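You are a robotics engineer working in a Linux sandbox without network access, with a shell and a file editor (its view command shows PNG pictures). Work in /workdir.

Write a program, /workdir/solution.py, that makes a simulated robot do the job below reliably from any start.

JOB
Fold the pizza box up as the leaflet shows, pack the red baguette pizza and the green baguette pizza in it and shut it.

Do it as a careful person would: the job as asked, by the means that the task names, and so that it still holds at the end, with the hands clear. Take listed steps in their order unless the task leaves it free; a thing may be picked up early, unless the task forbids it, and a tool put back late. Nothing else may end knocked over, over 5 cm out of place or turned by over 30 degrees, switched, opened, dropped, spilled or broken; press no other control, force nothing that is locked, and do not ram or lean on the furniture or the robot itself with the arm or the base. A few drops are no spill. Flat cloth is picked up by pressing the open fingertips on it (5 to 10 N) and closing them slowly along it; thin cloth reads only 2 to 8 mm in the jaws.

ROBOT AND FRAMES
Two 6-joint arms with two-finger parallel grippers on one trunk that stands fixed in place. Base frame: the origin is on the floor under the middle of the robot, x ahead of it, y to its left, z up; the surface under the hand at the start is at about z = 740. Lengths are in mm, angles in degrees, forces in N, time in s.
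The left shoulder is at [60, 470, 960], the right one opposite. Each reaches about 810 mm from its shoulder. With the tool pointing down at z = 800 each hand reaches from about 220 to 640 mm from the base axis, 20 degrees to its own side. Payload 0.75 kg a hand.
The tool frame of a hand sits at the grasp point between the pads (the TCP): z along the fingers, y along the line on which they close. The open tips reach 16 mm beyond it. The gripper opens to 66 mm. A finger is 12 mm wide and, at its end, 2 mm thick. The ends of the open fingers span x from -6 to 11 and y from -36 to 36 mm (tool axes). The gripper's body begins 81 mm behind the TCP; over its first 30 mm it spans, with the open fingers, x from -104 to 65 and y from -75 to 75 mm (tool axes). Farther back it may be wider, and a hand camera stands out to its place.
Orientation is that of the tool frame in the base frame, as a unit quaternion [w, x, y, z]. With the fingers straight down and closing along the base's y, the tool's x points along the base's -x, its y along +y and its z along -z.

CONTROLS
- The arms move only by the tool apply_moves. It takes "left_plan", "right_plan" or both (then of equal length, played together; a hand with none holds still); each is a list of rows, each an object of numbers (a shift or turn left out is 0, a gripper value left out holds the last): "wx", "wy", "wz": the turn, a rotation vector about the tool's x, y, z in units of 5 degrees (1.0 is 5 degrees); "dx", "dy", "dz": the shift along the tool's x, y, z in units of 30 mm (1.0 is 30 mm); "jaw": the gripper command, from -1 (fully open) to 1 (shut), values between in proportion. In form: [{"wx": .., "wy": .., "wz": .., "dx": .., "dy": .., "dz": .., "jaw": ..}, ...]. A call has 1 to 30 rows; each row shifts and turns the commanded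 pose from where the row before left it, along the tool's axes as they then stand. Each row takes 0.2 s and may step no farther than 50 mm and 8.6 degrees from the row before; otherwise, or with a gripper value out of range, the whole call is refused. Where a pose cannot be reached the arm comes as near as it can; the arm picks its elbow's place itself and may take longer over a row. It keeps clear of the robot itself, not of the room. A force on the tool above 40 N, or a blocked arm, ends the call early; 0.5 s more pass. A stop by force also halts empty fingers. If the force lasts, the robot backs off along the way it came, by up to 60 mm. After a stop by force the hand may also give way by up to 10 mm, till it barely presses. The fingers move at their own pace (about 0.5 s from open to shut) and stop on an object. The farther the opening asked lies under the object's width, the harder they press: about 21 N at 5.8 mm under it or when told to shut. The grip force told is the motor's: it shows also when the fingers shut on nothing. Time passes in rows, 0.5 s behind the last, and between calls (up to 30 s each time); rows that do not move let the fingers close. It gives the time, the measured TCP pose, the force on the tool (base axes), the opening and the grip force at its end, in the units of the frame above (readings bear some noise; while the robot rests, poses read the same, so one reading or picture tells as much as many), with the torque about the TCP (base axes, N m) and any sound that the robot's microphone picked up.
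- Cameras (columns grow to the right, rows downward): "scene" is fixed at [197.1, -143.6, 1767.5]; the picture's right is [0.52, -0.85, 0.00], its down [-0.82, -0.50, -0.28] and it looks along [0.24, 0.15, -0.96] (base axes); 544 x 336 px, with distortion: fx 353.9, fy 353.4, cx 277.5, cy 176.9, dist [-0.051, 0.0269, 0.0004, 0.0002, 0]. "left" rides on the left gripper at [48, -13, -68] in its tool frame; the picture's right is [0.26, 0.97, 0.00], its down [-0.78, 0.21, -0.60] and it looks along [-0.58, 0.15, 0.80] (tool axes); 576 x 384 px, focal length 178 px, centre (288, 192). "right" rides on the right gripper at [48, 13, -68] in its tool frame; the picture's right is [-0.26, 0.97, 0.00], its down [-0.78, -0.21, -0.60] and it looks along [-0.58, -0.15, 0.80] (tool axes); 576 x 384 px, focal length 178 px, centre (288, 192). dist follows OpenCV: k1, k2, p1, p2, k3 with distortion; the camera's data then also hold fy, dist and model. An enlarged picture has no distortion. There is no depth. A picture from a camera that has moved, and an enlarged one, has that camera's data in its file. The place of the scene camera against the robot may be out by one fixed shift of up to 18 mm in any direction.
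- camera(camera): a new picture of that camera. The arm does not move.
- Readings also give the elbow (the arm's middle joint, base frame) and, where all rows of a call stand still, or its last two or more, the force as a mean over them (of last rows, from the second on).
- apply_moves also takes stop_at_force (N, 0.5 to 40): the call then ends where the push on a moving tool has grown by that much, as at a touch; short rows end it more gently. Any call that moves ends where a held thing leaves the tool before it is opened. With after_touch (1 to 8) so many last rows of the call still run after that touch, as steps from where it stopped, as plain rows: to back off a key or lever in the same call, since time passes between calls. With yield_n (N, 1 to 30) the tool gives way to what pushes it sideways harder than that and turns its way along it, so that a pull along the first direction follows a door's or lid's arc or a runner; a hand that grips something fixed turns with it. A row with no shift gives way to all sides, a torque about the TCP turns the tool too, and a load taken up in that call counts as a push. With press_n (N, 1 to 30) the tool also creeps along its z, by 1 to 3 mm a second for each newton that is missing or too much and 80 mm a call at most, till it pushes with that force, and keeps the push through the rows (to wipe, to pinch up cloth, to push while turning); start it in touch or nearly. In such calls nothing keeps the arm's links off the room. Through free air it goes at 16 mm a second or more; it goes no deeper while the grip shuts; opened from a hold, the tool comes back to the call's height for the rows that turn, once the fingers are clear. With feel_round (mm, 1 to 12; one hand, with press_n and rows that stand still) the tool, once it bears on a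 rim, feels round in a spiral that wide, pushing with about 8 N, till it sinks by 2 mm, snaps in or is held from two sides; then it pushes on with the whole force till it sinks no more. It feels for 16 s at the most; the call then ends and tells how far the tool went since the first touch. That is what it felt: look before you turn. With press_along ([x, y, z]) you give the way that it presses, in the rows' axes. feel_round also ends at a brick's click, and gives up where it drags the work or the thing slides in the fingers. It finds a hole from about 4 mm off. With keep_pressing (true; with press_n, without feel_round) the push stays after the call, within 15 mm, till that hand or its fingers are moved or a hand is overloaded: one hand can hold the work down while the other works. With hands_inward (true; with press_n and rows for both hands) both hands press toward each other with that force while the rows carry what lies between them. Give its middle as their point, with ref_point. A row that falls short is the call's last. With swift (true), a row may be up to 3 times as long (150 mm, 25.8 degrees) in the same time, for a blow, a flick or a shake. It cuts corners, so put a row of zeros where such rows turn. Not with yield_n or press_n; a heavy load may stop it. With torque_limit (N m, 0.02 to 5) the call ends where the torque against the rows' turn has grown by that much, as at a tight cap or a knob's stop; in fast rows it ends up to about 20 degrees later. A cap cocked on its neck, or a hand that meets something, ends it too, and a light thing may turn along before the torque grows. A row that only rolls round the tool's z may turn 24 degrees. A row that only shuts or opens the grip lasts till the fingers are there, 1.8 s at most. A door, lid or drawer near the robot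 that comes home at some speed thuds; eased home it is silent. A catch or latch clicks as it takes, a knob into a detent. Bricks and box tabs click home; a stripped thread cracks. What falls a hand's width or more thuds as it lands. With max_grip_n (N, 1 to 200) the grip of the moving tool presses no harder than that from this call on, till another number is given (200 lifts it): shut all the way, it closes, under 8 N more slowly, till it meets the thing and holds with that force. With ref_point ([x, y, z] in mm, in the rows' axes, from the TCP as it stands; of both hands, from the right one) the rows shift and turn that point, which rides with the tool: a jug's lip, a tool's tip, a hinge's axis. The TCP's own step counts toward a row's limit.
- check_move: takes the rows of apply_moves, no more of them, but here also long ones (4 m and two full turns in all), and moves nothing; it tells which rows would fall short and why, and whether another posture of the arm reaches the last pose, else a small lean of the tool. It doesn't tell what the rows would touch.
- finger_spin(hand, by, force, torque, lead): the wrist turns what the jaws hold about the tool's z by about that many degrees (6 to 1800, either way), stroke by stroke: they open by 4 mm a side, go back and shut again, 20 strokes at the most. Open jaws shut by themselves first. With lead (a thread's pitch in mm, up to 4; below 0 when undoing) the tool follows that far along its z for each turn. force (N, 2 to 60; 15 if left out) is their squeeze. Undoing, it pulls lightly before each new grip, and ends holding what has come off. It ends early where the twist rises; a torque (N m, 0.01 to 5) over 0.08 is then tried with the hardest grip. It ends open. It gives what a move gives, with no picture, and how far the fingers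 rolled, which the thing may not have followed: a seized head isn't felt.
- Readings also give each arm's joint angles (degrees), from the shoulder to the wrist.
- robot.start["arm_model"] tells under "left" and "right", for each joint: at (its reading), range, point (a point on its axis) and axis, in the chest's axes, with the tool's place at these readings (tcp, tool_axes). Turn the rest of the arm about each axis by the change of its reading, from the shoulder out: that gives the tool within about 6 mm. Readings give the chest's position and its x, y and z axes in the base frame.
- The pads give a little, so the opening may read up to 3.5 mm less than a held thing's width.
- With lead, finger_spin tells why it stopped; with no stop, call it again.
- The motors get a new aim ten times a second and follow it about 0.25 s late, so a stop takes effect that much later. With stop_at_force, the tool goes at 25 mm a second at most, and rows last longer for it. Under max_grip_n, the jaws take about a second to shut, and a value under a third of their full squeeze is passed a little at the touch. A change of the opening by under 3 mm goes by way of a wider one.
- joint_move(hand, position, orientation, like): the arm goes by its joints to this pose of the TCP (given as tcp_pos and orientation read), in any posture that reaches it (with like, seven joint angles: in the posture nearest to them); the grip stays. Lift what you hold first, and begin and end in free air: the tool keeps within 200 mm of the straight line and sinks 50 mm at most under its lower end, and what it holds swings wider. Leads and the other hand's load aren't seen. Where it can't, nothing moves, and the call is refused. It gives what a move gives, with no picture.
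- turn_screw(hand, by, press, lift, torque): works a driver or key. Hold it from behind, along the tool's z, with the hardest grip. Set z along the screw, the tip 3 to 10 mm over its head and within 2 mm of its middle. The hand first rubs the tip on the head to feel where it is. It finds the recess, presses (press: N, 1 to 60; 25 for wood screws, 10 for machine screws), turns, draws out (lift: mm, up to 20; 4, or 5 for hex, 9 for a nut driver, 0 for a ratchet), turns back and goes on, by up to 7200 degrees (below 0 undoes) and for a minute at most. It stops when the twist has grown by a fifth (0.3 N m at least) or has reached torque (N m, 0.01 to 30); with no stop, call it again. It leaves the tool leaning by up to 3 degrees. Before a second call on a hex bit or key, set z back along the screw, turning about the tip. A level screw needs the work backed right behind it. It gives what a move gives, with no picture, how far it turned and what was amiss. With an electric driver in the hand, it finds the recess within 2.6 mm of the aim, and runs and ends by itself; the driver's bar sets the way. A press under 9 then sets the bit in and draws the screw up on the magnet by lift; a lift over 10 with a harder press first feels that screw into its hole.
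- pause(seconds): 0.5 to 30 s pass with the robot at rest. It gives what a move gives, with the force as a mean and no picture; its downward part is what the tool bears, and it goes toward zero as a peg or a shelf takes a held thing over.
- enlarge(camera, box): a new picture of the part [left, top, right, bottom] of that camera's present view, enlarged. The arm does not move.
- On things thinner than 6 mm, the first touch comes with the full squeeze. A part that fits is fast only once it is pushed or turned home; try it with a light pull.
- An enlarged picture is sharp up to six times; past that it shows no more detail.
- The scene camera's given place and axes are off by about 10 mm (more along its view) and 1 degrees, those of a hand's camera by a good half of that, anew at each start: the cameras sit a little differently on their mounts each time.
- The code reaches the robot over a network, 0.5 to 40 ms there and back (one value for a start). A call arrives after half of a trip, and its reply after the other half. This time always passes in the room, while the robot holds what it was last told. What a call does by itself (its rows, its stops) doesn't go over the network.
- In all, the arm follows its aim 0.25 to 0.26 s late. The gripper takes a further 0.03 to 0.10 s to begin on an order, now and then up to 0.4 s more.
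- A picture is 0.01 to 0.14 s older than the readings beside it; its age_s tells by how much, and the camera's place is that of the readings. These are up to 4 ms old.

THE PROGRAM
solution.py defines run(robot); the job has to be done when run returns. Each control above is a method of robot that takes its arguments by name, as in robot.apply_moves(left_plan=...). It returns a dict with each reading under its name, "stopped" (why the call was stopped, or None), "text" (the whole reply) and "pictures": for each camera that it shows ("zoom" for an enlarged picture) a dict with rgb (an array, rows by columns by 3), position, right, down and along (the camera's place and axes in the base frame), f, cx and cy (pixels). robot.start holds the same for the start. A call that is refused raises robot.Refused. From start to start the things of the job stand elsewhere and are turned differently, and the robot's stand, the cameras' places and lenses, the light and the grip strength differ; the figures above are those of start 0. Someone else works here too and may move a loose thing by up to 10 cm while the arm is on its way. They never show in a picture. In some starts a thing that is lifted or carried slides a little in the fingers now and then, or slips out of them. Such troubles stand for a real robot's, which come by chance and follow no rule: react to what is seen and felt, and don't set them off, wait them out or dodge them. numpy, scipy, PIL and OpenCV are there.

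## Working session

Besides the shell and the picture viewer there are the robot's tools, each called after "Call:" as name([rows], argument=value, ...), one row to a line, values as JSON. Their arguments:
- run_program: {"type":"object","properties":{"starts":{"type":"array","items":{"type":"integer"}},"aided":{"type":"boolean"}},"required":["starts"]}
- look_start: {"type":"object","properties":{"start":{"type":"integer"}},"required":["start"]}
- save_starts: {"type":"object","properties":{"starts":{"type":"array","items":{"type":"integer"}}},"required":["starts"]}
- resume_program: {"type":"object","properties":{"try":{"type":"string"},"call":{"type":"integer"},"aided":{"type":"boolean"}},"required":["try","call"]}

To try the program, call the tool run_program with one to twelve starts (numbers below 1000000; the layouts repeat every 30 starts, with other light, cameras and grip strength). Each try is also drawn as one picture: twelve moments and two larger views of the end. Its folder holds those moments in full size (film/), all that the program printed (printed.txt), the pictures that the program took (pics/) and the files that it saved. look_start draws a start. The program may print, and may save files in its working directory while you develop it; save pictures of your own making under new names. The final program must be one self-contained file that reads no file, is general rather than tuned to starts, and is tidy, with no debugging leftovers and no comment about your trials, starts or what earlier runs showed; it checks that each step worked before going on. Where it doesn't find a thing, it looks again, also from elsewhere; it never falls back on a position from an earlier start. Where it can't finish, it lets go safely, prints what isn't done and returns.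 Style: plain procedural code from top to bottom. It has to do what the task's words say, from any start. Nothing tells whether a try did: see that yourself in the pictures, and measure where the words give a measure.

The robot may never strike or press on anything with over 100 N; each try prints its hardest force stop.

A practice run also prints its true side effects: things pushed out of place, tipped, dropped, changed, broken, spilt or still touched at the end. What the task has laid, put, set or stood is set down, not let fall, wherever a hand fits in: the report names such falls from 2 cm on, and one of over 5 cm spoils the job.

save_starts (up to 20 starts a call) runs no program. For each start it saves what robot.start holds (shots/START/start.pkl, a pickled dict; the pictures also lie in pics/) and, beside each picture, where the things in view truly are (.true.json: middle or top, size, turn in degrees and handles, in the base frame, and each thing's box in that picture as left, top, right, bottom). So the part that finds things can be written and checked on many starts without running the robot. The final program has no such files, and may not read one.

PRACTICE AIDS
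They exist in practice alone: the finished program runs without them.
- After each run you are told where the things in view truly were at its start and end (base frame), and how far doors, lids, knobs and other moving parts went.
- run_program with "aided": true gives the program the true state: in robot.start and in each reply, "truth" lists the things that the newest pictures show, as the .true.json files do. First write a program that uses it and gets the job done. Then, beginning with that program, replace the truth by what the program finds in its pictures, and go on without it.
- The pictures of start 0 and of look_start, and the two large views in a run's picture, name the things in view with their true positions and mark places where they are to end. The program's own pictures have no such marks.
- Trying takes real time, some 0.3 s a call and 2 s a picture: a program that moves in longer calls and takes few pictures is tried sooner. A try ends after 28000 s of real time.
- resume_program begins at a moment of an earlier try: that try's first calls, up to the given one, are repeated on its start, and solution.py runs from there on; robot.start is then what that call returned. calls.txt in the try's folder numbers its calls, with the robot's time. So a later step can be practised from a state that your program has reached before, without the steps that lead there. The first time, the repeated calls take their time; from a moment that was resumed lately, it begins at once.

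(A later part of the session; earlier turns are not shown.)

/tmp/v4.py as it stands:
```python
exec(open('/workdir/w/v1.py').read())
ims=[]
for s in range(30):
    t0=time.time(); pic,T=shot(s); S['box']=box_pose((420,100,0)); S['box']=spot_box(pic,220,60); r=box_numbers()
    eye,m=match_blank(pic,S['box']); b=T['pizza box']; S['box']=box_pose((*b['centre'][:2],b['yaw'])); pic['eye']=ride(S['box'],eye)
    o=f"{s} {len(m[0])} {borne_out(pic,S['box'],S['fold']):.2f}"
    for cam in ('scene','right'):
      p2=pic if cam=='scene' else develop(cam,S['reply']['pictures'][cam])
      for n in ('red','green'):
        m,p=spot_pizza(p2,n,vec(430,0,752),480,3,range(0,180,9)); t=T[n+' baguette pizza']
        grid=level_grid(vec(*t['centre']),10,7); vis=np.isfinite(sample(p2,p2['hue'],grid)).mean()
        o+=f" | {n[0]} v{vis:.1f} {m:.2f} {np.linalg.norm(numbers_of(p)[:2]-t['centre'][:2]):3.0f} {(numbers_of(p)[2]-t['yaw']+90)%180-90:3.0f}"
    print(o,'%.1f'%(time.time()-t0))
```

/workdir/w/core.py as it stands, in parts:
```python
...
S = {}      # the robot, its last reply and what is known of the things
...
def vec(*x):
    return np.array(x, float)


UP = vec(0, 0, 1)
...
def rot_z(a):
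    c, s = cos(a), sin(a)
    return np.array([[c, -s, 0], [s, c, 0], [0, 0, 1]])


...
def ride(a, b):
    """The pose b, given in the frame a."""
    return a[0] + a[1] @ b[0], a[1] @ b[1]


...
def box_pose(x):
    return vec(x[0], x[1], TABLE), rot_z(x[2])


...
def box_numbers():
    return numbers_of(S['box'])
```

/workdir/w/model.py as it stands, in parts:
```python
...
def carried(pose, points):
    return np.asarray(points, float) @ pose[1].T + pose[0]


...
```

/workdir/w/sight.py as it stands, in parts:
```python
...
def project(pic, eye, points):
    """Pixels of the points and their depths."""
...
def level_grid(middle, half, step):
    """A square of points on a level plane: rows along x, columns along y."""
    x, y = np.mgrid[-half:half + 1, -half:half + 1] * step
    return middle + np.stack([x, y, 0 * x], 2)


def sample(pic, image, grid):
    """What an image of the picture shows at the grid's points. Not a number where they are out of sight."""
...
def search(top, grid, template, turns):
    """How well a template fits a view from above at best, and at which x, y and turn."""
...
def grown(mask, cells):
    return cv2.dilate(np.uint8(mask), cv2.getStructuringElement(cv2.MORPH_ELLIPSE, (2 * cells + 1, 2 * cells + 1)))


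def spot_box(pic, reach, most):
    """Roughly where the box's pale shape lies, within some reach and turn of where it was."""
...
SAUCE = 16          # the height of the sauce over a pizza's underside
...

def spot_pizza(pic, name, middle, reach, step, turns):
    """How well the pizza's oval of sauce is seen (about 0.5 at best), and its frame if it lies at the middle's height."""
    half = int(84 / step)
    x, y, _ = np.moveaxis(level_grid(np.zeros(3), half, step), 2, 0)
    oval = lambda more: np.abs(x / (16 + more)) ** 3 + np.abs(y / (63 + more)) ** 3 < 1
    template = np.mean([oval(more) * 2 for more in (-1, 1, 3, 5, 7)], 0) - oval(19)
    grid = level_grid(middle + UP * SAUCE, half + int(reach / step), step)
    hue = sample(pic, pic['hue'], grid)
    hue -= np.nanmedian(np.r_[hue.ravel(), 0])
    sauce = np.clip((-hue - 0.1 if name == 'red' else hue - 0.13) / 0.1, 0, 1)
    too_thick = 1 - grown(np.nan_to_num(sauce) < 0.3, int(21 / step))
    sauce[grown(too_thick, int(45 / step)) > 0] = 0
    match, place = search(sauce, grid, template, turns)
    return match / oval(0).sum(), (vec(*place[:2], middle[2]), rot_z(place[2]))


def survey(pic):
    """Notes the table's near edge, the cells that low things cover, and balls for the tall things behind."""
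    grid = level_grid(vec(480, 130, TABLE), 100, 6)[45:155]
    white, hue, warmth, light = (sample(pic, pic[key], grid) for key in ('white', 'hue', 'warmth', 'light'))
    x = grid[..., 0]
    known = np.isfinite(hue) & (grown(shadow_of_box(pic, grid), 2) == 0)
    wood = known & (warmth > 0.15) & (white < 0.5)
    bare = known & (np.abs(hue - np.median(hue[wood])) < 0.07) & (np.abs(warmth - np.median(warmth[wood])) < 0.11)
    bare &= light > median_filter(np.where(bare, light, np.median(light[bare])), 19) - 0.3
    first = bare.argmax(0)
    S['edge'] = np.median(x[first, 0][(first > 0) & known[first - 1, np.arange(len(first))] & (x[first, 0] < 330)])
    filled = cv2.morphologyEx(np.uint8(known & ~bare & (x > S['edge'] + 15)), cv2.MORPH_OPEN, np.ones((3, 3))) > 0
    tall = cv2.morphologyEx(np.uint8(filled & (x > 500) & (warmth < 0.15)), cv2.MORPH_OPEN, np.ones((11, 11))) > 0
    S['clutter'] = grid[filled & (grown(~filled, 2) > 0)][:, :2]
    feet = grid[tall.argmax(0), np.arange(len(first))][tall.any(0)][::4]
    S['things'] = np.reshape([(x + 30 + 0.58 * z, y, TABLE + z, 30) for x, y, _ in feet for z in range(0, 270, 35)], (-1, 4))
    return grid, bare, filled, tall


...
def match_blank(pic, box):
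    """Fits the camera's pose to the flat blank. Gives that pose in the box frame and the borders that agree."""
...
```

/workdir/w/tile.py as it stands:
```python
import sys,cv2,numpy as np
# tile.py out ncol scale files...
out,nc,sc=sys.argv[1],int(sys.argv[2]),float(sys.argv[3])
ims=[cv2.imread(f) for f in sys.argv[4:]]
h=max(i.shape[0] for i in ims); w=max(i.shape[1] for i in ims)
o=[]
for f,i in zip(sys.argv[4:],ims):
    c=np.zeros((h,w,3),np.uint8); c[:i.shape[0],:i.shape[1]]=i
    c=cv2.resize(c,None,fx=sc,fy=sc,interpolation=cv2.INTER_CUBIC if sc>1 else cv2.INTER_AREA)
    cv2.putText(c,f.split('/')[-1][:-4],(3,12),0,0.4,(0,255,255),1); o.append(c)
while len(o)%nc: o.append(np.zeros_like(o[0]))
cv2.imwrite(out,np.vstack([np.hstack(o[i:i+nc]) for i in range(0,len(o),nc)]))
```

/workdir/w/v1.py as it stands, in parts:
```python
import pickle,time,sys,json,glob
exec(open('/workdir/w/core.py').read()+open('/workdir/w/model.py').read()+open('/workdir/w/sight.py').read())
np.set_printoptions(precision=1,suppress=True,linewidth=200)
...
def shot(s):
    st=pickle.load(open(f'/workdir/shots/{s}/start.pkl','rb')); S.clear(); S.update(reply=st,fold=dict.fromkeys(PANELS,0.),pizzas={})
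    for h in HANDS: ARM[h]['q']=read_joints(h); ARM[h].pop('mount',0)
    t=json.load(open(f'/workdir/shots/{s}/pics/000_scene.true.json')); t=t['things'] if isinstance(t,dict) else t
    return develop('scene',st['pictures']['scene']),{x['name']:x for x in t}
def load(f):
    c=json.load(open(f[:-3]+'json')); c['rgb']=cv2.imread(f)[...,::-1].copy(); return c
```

```bash
cd /workdir; python3 - <<'E'
s=open('w/sight.py').read()
old="""    hue = sample(pic, pic['hue'], grid)
    hue -= np.nanmedian(np.r_[hue.ravel(), 0])
    sauce = np.clip((-hue - 0.1 if name == 'red' else hue - 0.13) / 0.1, 0, 1)
"""
new="""    hue, warmth = (sample(pic, pic[key], grid) for key in ('hue', 'warmth'))
    hue -= np.nanmedian(np.r_[hue.ravel(), 0])
    sauce = np.clip((-hue - 0.1) / 0.1 if name == 'red' else (hue - 0.3 * np.maximum(warmth - 0.4, 0) - 0.05) / 0.07, 0, 1)
"""
assert old in s
open('w/sight.py','w').write(s.replace(old,new))
E
python3 /tmp/v4.py; python3 - <<'E'
import json
for s in (7,22):
    t=json.load(open(f'/workdir/shots/{s}/pics/000_scene.true.json')); t=t['things'] if isinstance(t,dict) else t
    for x in t:
        if 'pizza box ' not in x['name']: print(s,{k:v for k,v in x.items() if k!='box'})
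E
ls runs/083_start7/pics
```

```text
0 181 0.97 | r v1.0 0.38   5  -2 | g v1.0 0.60   1   3 | r v0.9 0.50  20  -2 | g v1.0 0.54  11  -6 2.6
1 203 0.98 | r v0.3 0.84 288  53 | g v0.0 0.09 128  40 | r v1.0 0.42  14  -1 | g v1.0 0.61  14   4 2.2
2 155 0.94 | r v0.9 0.39   2   0 | g v1.0 0.70   1  -4 | r v1.0 0.37   9   0 | g v0.9 0.71  10  -4 2.3
3 234 0.84 | r v0.7 0.25   2  -2 | g v0.3 0.33 236 -51 | r v1.0 0.33  31  -2 | g v1.0 0.64  36  -6 2.1
4 203 0.86 | r v0.9 0.37   1   2 | g v0.7 0.56   1  -2 | r v1.0 0.49  29  -7 | g v1.0 0.58  29  -2 2.4
5 234 0.97 | r v1.0 0.33   1   3 | g v1.0 0.72   1  -1 | r v0.6 0.36  23   3 | g v0.8 0.60   8  -1 2.5
6 284 0.98 | r v0.2 0.28 127 -86 | g v0.6 0.38  37   9 | r v1.0 0.41   6   4 | g v1.0 0.64  13   0 2.3
7 241 0.98 | r v0.4 0.27 282 -45 | g v0.1 0.33 253 -49 | r v1.0 0.51  18   0 | g v1.0 0.64  14  -4 2.3
8 241 0.98 | r v0.4 0.21 256 -37 | g v0.2 0.10 231 -32 | r v1.0 0.39  31  -1 | g v1.0 0.60  32  -5 2.6
9 161 0.98 | r v0.4 0.19  29 -34 | g v0.4 0.20 347 -83 | r v1.0 0.50   4   2 | g v1.0 0.62   8   7 2.1
10 231 0.97 | r v0.2 0.29 223  52 | g v0.5 0.36  18   3 | r v1.0 0.43  34  -2 | g v0.9 0.65  28   3 2.5
11 256 0.97 | r v0.8 0.41   1   3 | g v0.4 0.27 232   8 | r v0.8 0.45   9  -6 | g v1.0 0.58   7  -1 2.3
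12 170 0.94 | r v1.0 0.43   1  -3 | g v1.0 0.72   1   2 | r v1.0 0.52  15  -3 | g v1.0 0.62   8  -7 2.2
13 175 0.98 | r v1.0 0.37   2   0 | g v1.0 0.71   2  -4 | r v0.0 0.00 707  81 | g v0.0 0.26 185  86 1.9
14 129 0.71 | r v1.0 0.47   4   0 | g v0.8 0.54   7   5 | r v1.0 0.47  14   0 | g v1.0 0.62  14  -4 1.6
15 238 0.98 | r v0.6 0.39   3   4 | g v0.3 0.25 205 -81 | r v1.0 0.46  13   4 | g v1.0 0.67  10   0 2.0
16 206 0.94 | r v0.7 0.25 248 -10 | g v0.5 0.30  38   4 | r v1.0 0.34  27  -1 | g v1.0 0.63  22  -5 2.1
17 180 0.95 | r v1.0 0.36   3  -2 | g v0.9 0.62   3   3 | r v1.0 0.49  12  -2 | g v1.0 0.57  13  -6 2.5
18 198 0.91 | r v0.8 0.36   2  -2 | g v0.5 0.43 282  84 | r v1.0 0.44   6  -2 | g v1.0 0.64  10  -6 2.7
19 193 0.95 | r v0.7 0.25  18   4 | g v0.8 0.62   2   0 | r v1.0 0.36  23   4 | g v1.0 0.63  21   0 2.5
20 258 0.96 | r v1.0 0.46   2   3 | g v0.8 0.70   1  -1 | r v1.0 0.41  16  -6 | g v1.0 0.71  17  -1 2.5
21 181 0.98 | r v1.0 0.29   4  -4 | g v1.0 0.52   4   1 | r v0.2 0.15 252 -22 | g v0.6 0.47  36  10 2.6
22 255 0.96 | r v1.0 0.37   1  -2 | g v1.0 0.70   3   3 | r v0.0 0.00 138  52 | g v0.1 0.20 108   3 2.5
23 154 0.76 | r v1.0 0.41   7   2 | g v0.8 0.50   5  -2 | r v0.9 0.50   4   2 | g v1.0 0.57   6  -2 2.4
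24 256 0.94 | r v0.8 0.33   8   5 | g v0.5 0.42  20   1 | r v1.0 0.33  17   5 | g v1.0 0.49  20   1 2.0
25 199 0.95 | r v1.0 0.42   2   1 | g v0.9 0.49   8   6 | r v0.9 0.41  26  -8 | g v1.0 0.57  30  -3 2.5
26 184 0.79 | r v0.7 0.44   5  -4 | g v1.0 0.68   3   1 | r v1.0 0.37  23   5 | g v0.9 0.59  23   1 2.7
27 245 0.98 | r v1.0 0.35   3   3 | g v1.0 0.64   2  -1 | r v0.0 0.01 569  75 | g v0.0 0.11 319  80 2.5
28 287 0.97 | r v0.3 0.62 213  58 | g v0.7 0.74   2   0 | r v1.0 0.48   9   4 | g v1.0 0.67  10   0 2.6
29 254 0.97 | r v1.0 0.45   0  -3 | g v1.0 0.59   1   2 | r v1.0 0.34   4  -3 | g v1.0 0.53   5   2 2.6
7 {'name': 'pizza box', 'centre': [454.0, 203.0, 741.0], 'size': [183.0, 193.0, 3.0], 'yaw': 0.0, 'tilt': 0, 'foot_top_z': [740.0, 743.0]}
7 {'name': 'red baguette pizza', 'centre': [377.0, -86.0, 761.0], 'size': [43.0, 142.0, 18.0], 'yaw': 63.0, 'tilt': 0, 'foot_top_z': [752.0, 769.0]}
7 {'name': 'green baguette pizza', 'centre': [342.0, -145.0, 761.0], 'size': [43.0, 142.0, 18.0], 'yaw': 58.0, 'tilt': 0, 'foot_top_z': [752.0, 769.0]}
7 {'name': 'serving board', 'centre': [359.0, -115.0, 746.0], 'size': [140.0, 190.0, 12.0], 'yaw': 60.0, 'tilt': 0, 'foot_top_z': [740.0, 752.0]}
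7 {'name': 'red napkin', 'centre': [336.0, -352.0, 757.0], 'corners': [[217.0, -342.0, 746.0], [316.0, -436.0, 749.0], [429.0, -364.0, 743.0], [373.0, -229.0, 741.0]], 'top_z': 793.0, 'own_corners': [[353.0, -422.0, 741.0], [434.0, -327.0, 764.0], [373.0, -229.0, 741.0], [257.0, -362.0, 741.0]], 'lies_open': 0.34}
7 {'name': 'yellow dish cloth', 'centre': [564.0, -353.0, 754.0], 'corners': [[461.0, -327.0, 741.0], [538.0, -468.0, 742.0], [664.0, -354.0, 751.0], [588.0, -274.0, 746.0]], 'top_z': 786.0, 'own_corners': [[664.0, -354.0, 751.0], [613.0, -315.0, 741.0], [461.0, -327.0, 741.0], [583.0, -467.0, 742.0]], 'lies_open': 0.37}
22 {'name': 'pizza box', 'centre': [382.0, 96.0, 741.0], 'size': [183.0, 193.0, 3.0], 'yaw': 2.0, 'tilt': 0, 'foot_top_z': [740.0, 743.0]}
22 {'name': 'red baguette pizza', 'centre': [612.0, -184.0, 761.0], 'size': [43.0, 142.0, 18.0], 'yaw': -52.0, 'tilt': 0, 'foot_top_z': [752.0, 769.0]}
22 {'name': 'green baguette pizza', 'centre': [573.0, -129.0, 761.0], 'size': [43.0, 142.0, 18.0], 'yaw': -57.0, 'tilt': 0, 'foot_top_z': [752.0, 769.0]}
000_left.json
000_left.png
000_right.json
000_right.png
000_scene.json
000_scene.png
004_scene.json
004_scene.png
005_zoom.json
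005_zoom.png
006_scene.json
006_scene.png
010_left.json
010_left.png
013_left.json
013_left.png
015_left.json
015_left.png
018_left.json
018_left.png
020_left.json
020_left.png
023_left.json
023_left.png
025_left.json
025_left.png
028_left.json
028_left.png
030_left.json
030_left.png
036_right.json
036_right.png
039_right.json
039_right.png
041_right.json
041_right.png
044_right.json
044_right.png
046_right.json
046_right.png
049_right.json
049_right.png
051_right.json
051_right.png
054_right.json
054_right.png
056_right.json
056_right.png
059_scene.json
059_scene.png
060_zoom.json
060_zoom.png
061_zoom.json
061_zoom.png
062_scene.json
062_scene.png
063_scene.json
063_scene.png
064_zoom.json
064_zoom.png
068_right.json
068_right.png
072_scene.json
072_scene.png
076_right.json
076_right.png
083_right.json
083_right.png
090_left.json
090_left.png
096_left.json
096_left.png
100_scene.json
100_scene.png
101_zoom.json
101_zoom.png
```

```bash
cd /workdir; cat > /tmp/v5.py <<'E'
exec(open('/workdir/w/v1.py').read())
ims=[]
for s in (1,28,7,18,16,3):
    pic,T=shot(s); S['box']=box_pose((420,100,0)); S['box']=spot_box(pic,220,60); r=box_numbers()
    eye,m=match_blank(pic,S['box']); b=T['pizza box']; S['box']=box_pose((*b['centre'][:2],b['yaw'])); pic['eye']=ride(S['box'],eye)
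    im=pic['rgb'][...,::-1].copy()
    for n,c in (('red',(0,0,255)),('green',(0,255,0))):
        m,p=spot_pizza(pic,n,vec(430,0,752),480,3,range(0,180,9))
        uv=project(pic,pic['eye'],carried(p,[(-25,-75,16),(25,-75,16),(25,75,16),(-25,75,16)]))[0]
        cv2.polylines(im,[np.int32(uv)],True,c,1)
    ims.append(im)
cv2.imwrite('/workdir/w/t.png',np.vstack([np.hstack(ims[:3]),np.hstack(ims[3:])]))
E
python3 /tmp/v5.py; python3 w/tile.py w/t1.png 3 1 runs/083_start7/pics/063_scene.png runs/083_start7/pics/064_zoom.png runs/083_start22/pics/06[3-9]_zoom.png
```

```text
(no output)
```

View /workdir/w/t.png

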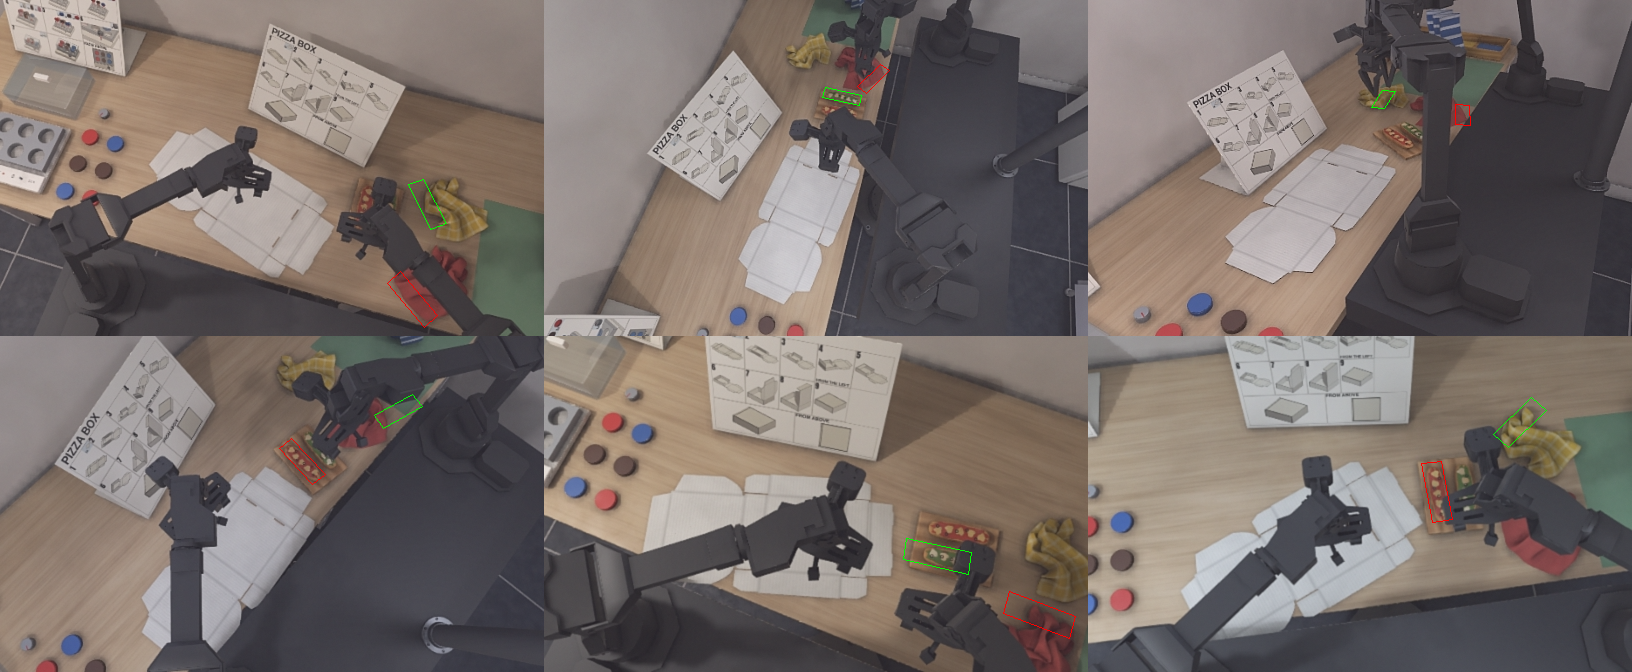

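View /workdir/w/t1.png

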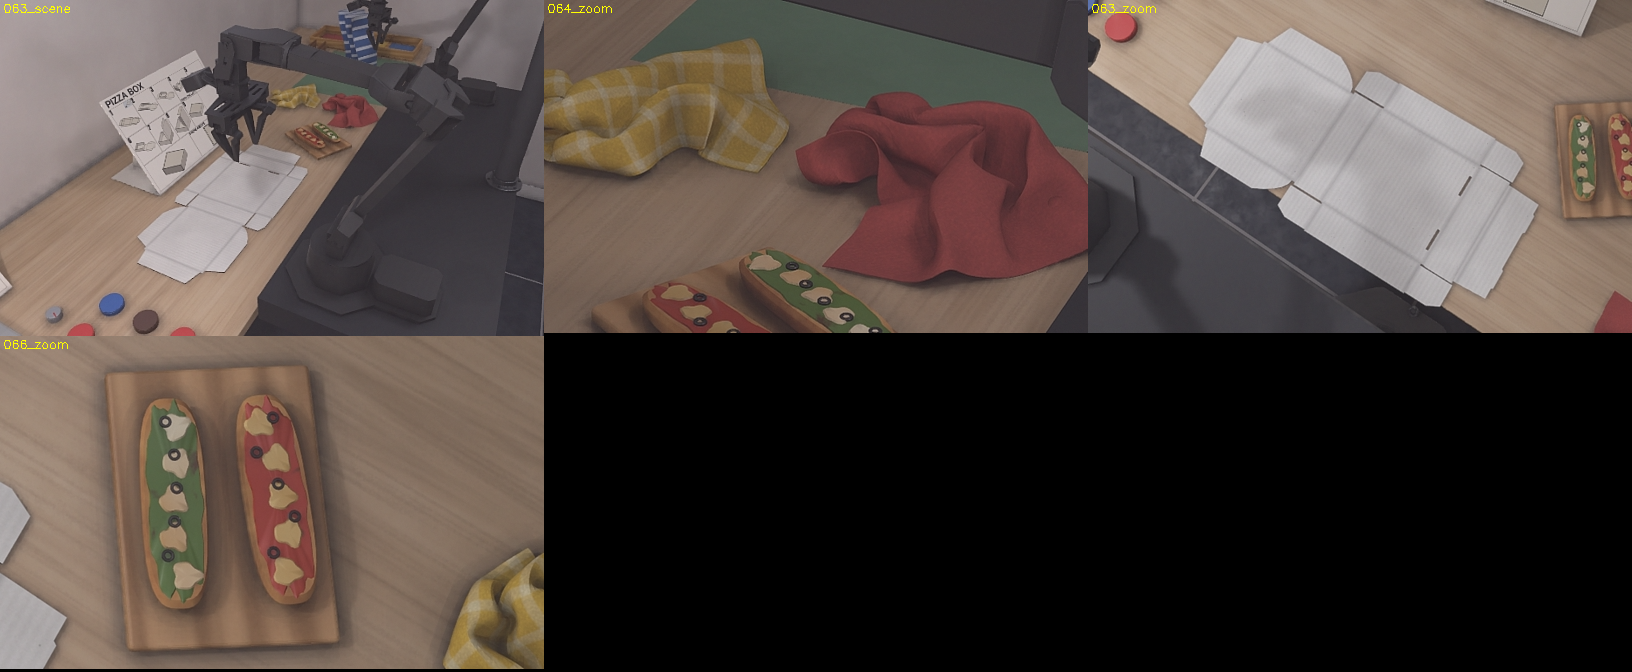

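```bash
cd /workdir; python3 - <<'E'
s=open('w/sight.py').read()
a=s.index("def spot_pizza"); b=s.index("def survey")
new='''def spot_pizza(pic, name, middle, reach, step, turns):
    """How well the pizza's oval of sauce is seen (about 0.5 at best), and its frame if it lies at the middle's height."""
    half = int(84 / step)
    x, y, _ = np.moveaxis(level_grid(np.zeros(3), half, step), 2, 0)
    oval = lambda more, x=x, y=y: np.abs(x / (16 + more)) ** 3 + np.abs(y / (63 + more)) ** 3 < 1
    template = np.mean([oval(more) * 2 for more in (-1, 1, 3, 5, 7)], 0) - oval(19)
    grid = level_grid(middle + UP * SAUCE, half + int(reach / step), step)
    hue, warmth = (sample(pic, pic[key], grid) for key in ('hue', 'warmth'))
    hue -= np.nanmedian(np.r_[hue.ravel(), 0])
    sauce = np.clip((-hue - 0.1) / 0.1 if name == 'red' else (hue - 0.3 * np.maximum(warmth - 0.15, 0) - 0.04) / 0.07, 0, 1)
    too_thick = 1 - grown(np.nan_to_num(sauce) < 0.3, int(24 / step))
    sauce[grown(too_thick, int(27 / step)) > 0] = 0
    for _ in range(5):
        match, place = search(sauce, grid, template, turns)
        pizza = vec(*place[:2], middle[2]), rot_z(place[2])
        across, along, _ = np.moveaxis((grid - pizza[0]) @ pizza[1], 2, 0)
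        topping = np.nan_to_num(sauce, nan=1)[(np.abs(across) < 5) & (np.abs(along) < 45)] < 0.7
        if topping.mean() > 0.2 and np.isnan(sauce[oval(10, across, along)]).mean() < 0.15:
            return match / oval(0).sum(), pizza
        sauce[oval(10, across, along)] *= 0
    return 0, pizza


'''
open('w/sight.py','w').write(s[:a]+new+s[b:])
E
python3 /tmp/v4.py | cut -d'|' -f1-5 | awk '{$2="";$3="";print}'
```

```text
0   | r v1.0 0.38 5 -2 | g v1.0 0.53 1 3 | r v0.9 0.50 20 -2 | g v1.0 0.53 11 -6 2.7
1   | r v0.3 0.00 403 89 | g v0.0 0.02 277 -41 | r v1.0 0.42 14 -1 | g v1.0 0.48 14 4 2.1
2   | r v0.9 0.39 2 0 | g v1.0 0.59 1 -4 | r v1.0 0.37 9 0 | g v0.9 0.56 10 -4 1.7
3   | r v0.7 0.00 612 79 | g v0.3 0.03 298 3 | r v1.0 0.33 31 -2 | g v1.0 0.46 36 -6 1.9
4   | r v0.9 0.37 1 2 | g v0.7 0.44 2 -2 | r v1.0 0.49 29 -7 | g v1.0 0.54 30 -2 1.6
5   | r v1.0 0.33 1 3 | g v1.0 0.52 1 -1 | r v0.6 0.18 190 -78 | g v0.8 0.54 8 -1 1.7
6   | r v0.2 0.34 203 -32 | g v0.6 0.55 467 9 | r v1.0 0.41 6 4 | g v1.0 0.56 10 0 1.7
7   | r v0.4 0.00 581 -72 | g v0.1 0.00 516 -67 | r v1.0 0.51 18 0 | g v1.0 0.59 14 -4 2.4
8   | r v0.4 0.14 36 8 | g v0.2 0.00 156 -86 | r v1.0 0.39 31 -1 | g v1.0 0.52 32 -5 2.3
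9   | r v0.4 0.00 299 65 | g v0.4 0.05 399 -74 | r v1.0 0.50 4 2 | g v1.0 0.56 8 7 1.8
10   | r v0.2 0.00 558 79 | g v0.5 0.04 386 -33 | r v1.0 0.43 34 -2 | g v0.9 0.55 28 3 1.7
11   | r v0.8 0.41 1 3 | g v0.4 0.03 298 -19 | r v0.8 0.45 9 -6 | g v1.0 0.51 7 -1 1.8
12   | r v1.0 0.43 1 -3 | g v1.0 0.63 1 2 | r v1.0 0.52 15 -3 | g v1.0 0.56 8 -7 1.8
13   | r v1.0 0.37 2 0 | g v1.0 0.55 3 5 | r v0.0 0.10 254 -45 | g v0.0 0.01 298 -76 1.8
14   | r v1.0 0.47 4 0 | g v0.8 0.00 107 23 | r v1.0 0.47 14 0 | g v1.0 0.51 14 -4 1.8
15   | r v0.6 0.00 850 40 | g v0.3 0.00 68 -18 | r v1.0 0.46 13 4 | g v1.0 0.54 10 0 2.0
16   | r v0.7 0.00 791 8 | g v0.5 0.00 620 -14 | r v1.0 0.34 27 -1 | g v1.0 0.51 22 -5 2.7
17   | r v1.0 0.36 3 -2 | g v0.9 0.51 3 3 | r v1.0 0.49 12 -2 | g v1.0 0.51 15 -6 2.5
18   | r v0.8 0.36 2 -2 | g v0.5 0.44 282 84 | r v1.0 0.44 6 -2 | g v1.0 0.53 10 -6 2.2
19   | r v0.7 0.00 320 -5 | g v0.8 0.00 608 63 | r v1.0 0.36 23 4 | g v1.0 0.49 21 0 1.9
20   | r v1.0 0.46 2 3 | g v0.8 0.59 4 -1 | r v1.0 0.41 16 -6 | g v1.0 0.56 17 -1 1.8
21   | r v1.0 0.29 4 -4 | g v1.0 0.42 4 1 | r v0.2 0.07 332 50 | g v0.6 0.00 175 55 1.7
22   | r v1.0 0.37 1 -2 | g v1.0 0.56 1 3 | r v0.0 0.05 277 -74 | g v0.1 0.01 375 57 2.1
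23   | r v1.0 0.41 7 2 | g v0.8 0.42 5 -2 | r v0.9 0.50 4 2 | g v1.0 0.53 6 -2 1.9
24   | r v0.8 0.03 360 -85 | g v0.5 0.03 287 -53 | r v1.0 0.33 17 5 | g v1.0 0.36 20 1 1.9
25   | r v1.0 0.42 2 1 | g v0.9 0.00 576 -57 | r v0.9 0.41 26 -8 | g v1.0 0.50 30 -3 2.0
26   | r v0.7 0.44 5 -4 | g v1.0 0.55 3 1 | r v1.0 0.37 23 5 | g v0.9 0.45 26 1 1.8
27   | r v1.0 0.35 3 3 | g v1.0 0.54 2 -1 | r v0.0 0.00 532 -33 | g v0.0 0.11 346 44 2.1
28   | r v0.3 0.00 293 -59 | g v0.7 0.47 8 0 | r v1.0 0.48 9 4 | g v1.0 0.59 10 0 1.9
29   | r v1.0 0.45 0 -3 | g v1.0 0.53 1 2 | r v1.0 0.34 4 -3 | g v1.0 0.42 5 2 1.8
```

```bash
cd /workdir; python3 - <<'E'
s=open('w/sight.py').read()
s=s.replace("""    hue, warmth = (sample(pic, pic[key], grid) for key in ('hue', 'warmth'))
    hue -= np.nanmedian""","""    hue, warmth, light = (sample(pic, pic[key], grid) for key in ('hue', 'warmth', 'light'))
    hue -= np.nanmedian""")
s=s.replace("""        topping = np.nan_to_num(sauce, nan=1)[(np.abs(across) < 5) & (np.abs(along) < 45)] < 0.7
        if topping.mean() > 0.2 and np.isnan(sauce[oval(10, across, along)]).mean() < 0.15:
            return match / oval(0).sum(), pizza
        sauce[oval(10, across, along)] *= 0
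""","""        near, spine = oval(10, across, along), (np.abs(across) < 6) & (np.abs(along) < 50)
        topping = (sauce < 0.7) & (warmth > 0.15) & (light > np.median(np.r_[light[near & (sauce > 0.7)], 0]) + 0.06)
        if topping[spine].mean() > 0.2 and np.isnan(sauce[near]).mean() < 0.15:
            return match / oval(0).sum(), pizza
        sauce[near] *= 0
""")
open('w/sight.py','w').write(s)
E
python3 /tmp/v4.py | cut -d'|' -f1-5 | awk '{$2="";$3="";print}'
```

```text
0   | r v1.0 0.38 5 -2 | g v1.0 0.53 1 3 | r v0.9 0.50 20 -2 | g v1.0 0.53 11 -6 2.5
1   | r v0.3 0.00 403 89 | g v0.0 0.02 277 -41 | r v1.0 0.42 14 -1 | g v1.0 0.48 14 4 2.5
2   | r v0.9 0.39 2 0 | g v1.0 0.59 1 -4 | r v1.0 0.37 9 0 | g v0.9 0.56 10 -4 2.2
3   | r v0.7 0.00 612 79 | g v0.3 0.03 298 3 | r v1.0 0.33 31 -2 | g v1.0 0.46 36 -6 2.3
4   | r v0.9 0.37 1 2 | g v0.7 0.44 2 -2 | r v1.0 0.49 29 -7 | g v1.0 0.54 30 -2 2.2
5   | r v1.0 0.33 1 3 | g v1.0 0.52 1 -1 | r v0.6 0.18 190 -78 | g v0.8 0.54 8 -1 2.3
6   | r v0.2 0.00 111 76 | g v0.6 0.00 395 27 | r v1.0 0.41 6 4 | g v1.0 0.56 10 0 2.8
7   | r v0.4 0.00 581 -72 | g v0.1 0.00 516 -67 | r v1.0 0.51 18 0 | g v1.0 0.59 14 -4 2.4
8   | r v0.4 0.14 36 8 | g v0.2 0.00 156 -86 | r v1.0 0.39 31 -1 | g v1.0 0.52 32 -5 2.3
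9   | r v0.4 0.00 598 83 | g v0.4 0.00 323 -20 | r v1.0 0.50 4 2 | g v1.0 0.56 8 7 2.5
10   | r v0.2 0.00 558 79 | g v0.5 0.04 386 -33 | r v1.0 0.43 34 -2 | g v0.9 0.55 28 3 2.8
11   | r v0.8 0.41 1 3 | g v0.4 0.03 298 -19 | r v0.8 0.45 9 -6 | g v1.0 0.51 7 -1 3.1
12   | r v1.0 0.43 1 -3 | g v1.0 0.63 1 2 | r v1.0 0.52 15 -3 | g v1.0 0.56 8 -7 3.1
13   | r v1.0 0.37 2 0 | g v1.0 0.55 3 5 | r v0.0 0.10 254 -45 | g v0.0 0.00 407 68 3.1
14   | r v1.0 0.47 4 0 | g v0.8 0.00 107 23 | r v1.0 0.47 14 0 | g v1.0 0.51 14 -4 3.3
15   | r v0.6 0.00 477 58 | g v0.3 0.00 68 -18 | r v1.0 0.46 13 4 | g v1.0 0.54 10 0 3.5
16   | r v0.7 0.00 791 8 | g v0.5 0.00 620 -14 | r v1.0 0.34 27 -1 | g v1.0 0.51 22 -5 3.2
17   | r v1.0 0.36 3 -2 | g v0.9 0.51 3 3 | r v1.0 0.49 12 -2 | g v1.0 0.51 15 -6 2.9
18   | r v0.8 0.36 2 -2 | g v0.5 0.00 173 -51 | r v1.0 0.44 6 -2 | g v1.0 0.53 10 -6 3.3
19   | r v0.7 0.00 774 85 | g v0.8 0.00 608 63 | r v1.0 0.36 23 4 | g v1.0 0.49 21 0 3.5
20   | r v1.0 0.46 2 3 | g v0.8 0.59 4 -1 | r v1.0 0.41 16 -6 | g v1.0 0.56 17 -1 3.2
21   | r v1.0 0.29 4 -4 | g v1.0 0.42 4 1 | r v0.2 0.07 332 50 | g v0.6 0.00 364 73 3.7
22   | r v1.0 0.37 1 -2 | g v1.0 0.56 1 3 | r v0.0 0.05 277 -74 | g v0.1 0.00 272 -42 3.2
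23   | r v1.0 0.41 7 2 | g v0.8 0.42 5 -2 | r v0.9 0.50 4 2 | g v1.0 0.53 6 -2 3.0
24   | r v0.8 0.03 360 -85 | g v0.5 0.03 287 -53 | r v1.0 0.33 17 5 | g v1.0 0.36 20 1 3.2
25   | r v1.0 0.42 2 1 | g v0.9 0.00 576 -57 | r v0.9 0.41 26 -8 | g v1.0 0.50 30 -3 3.2
26   | r v0.7 0.44 5 -4 | g v1.0 0.55 3 1 | r v1.0 0.37 23 5 | g v0.9 0.45 26 1 3.0
27   | r v1.0 0.35 3 3 | g v1.0 0.54 2 -1 | r v0.0 0.00 532 -33 | g v0.0 0.00 552 71 3.6
28   | r v0.3 0.00 293 -59 | g v0.7 0.47 8 0 | r v1.0 0.48 9 4 | g v1.0 0.59 10 0 3.3
29   | r v1.0 0.45 0 -3 | g v1.0 0.53 1 2 | r v1.0 0.34 4 -3 | g v1.0 0.42 5 2 2.6
```

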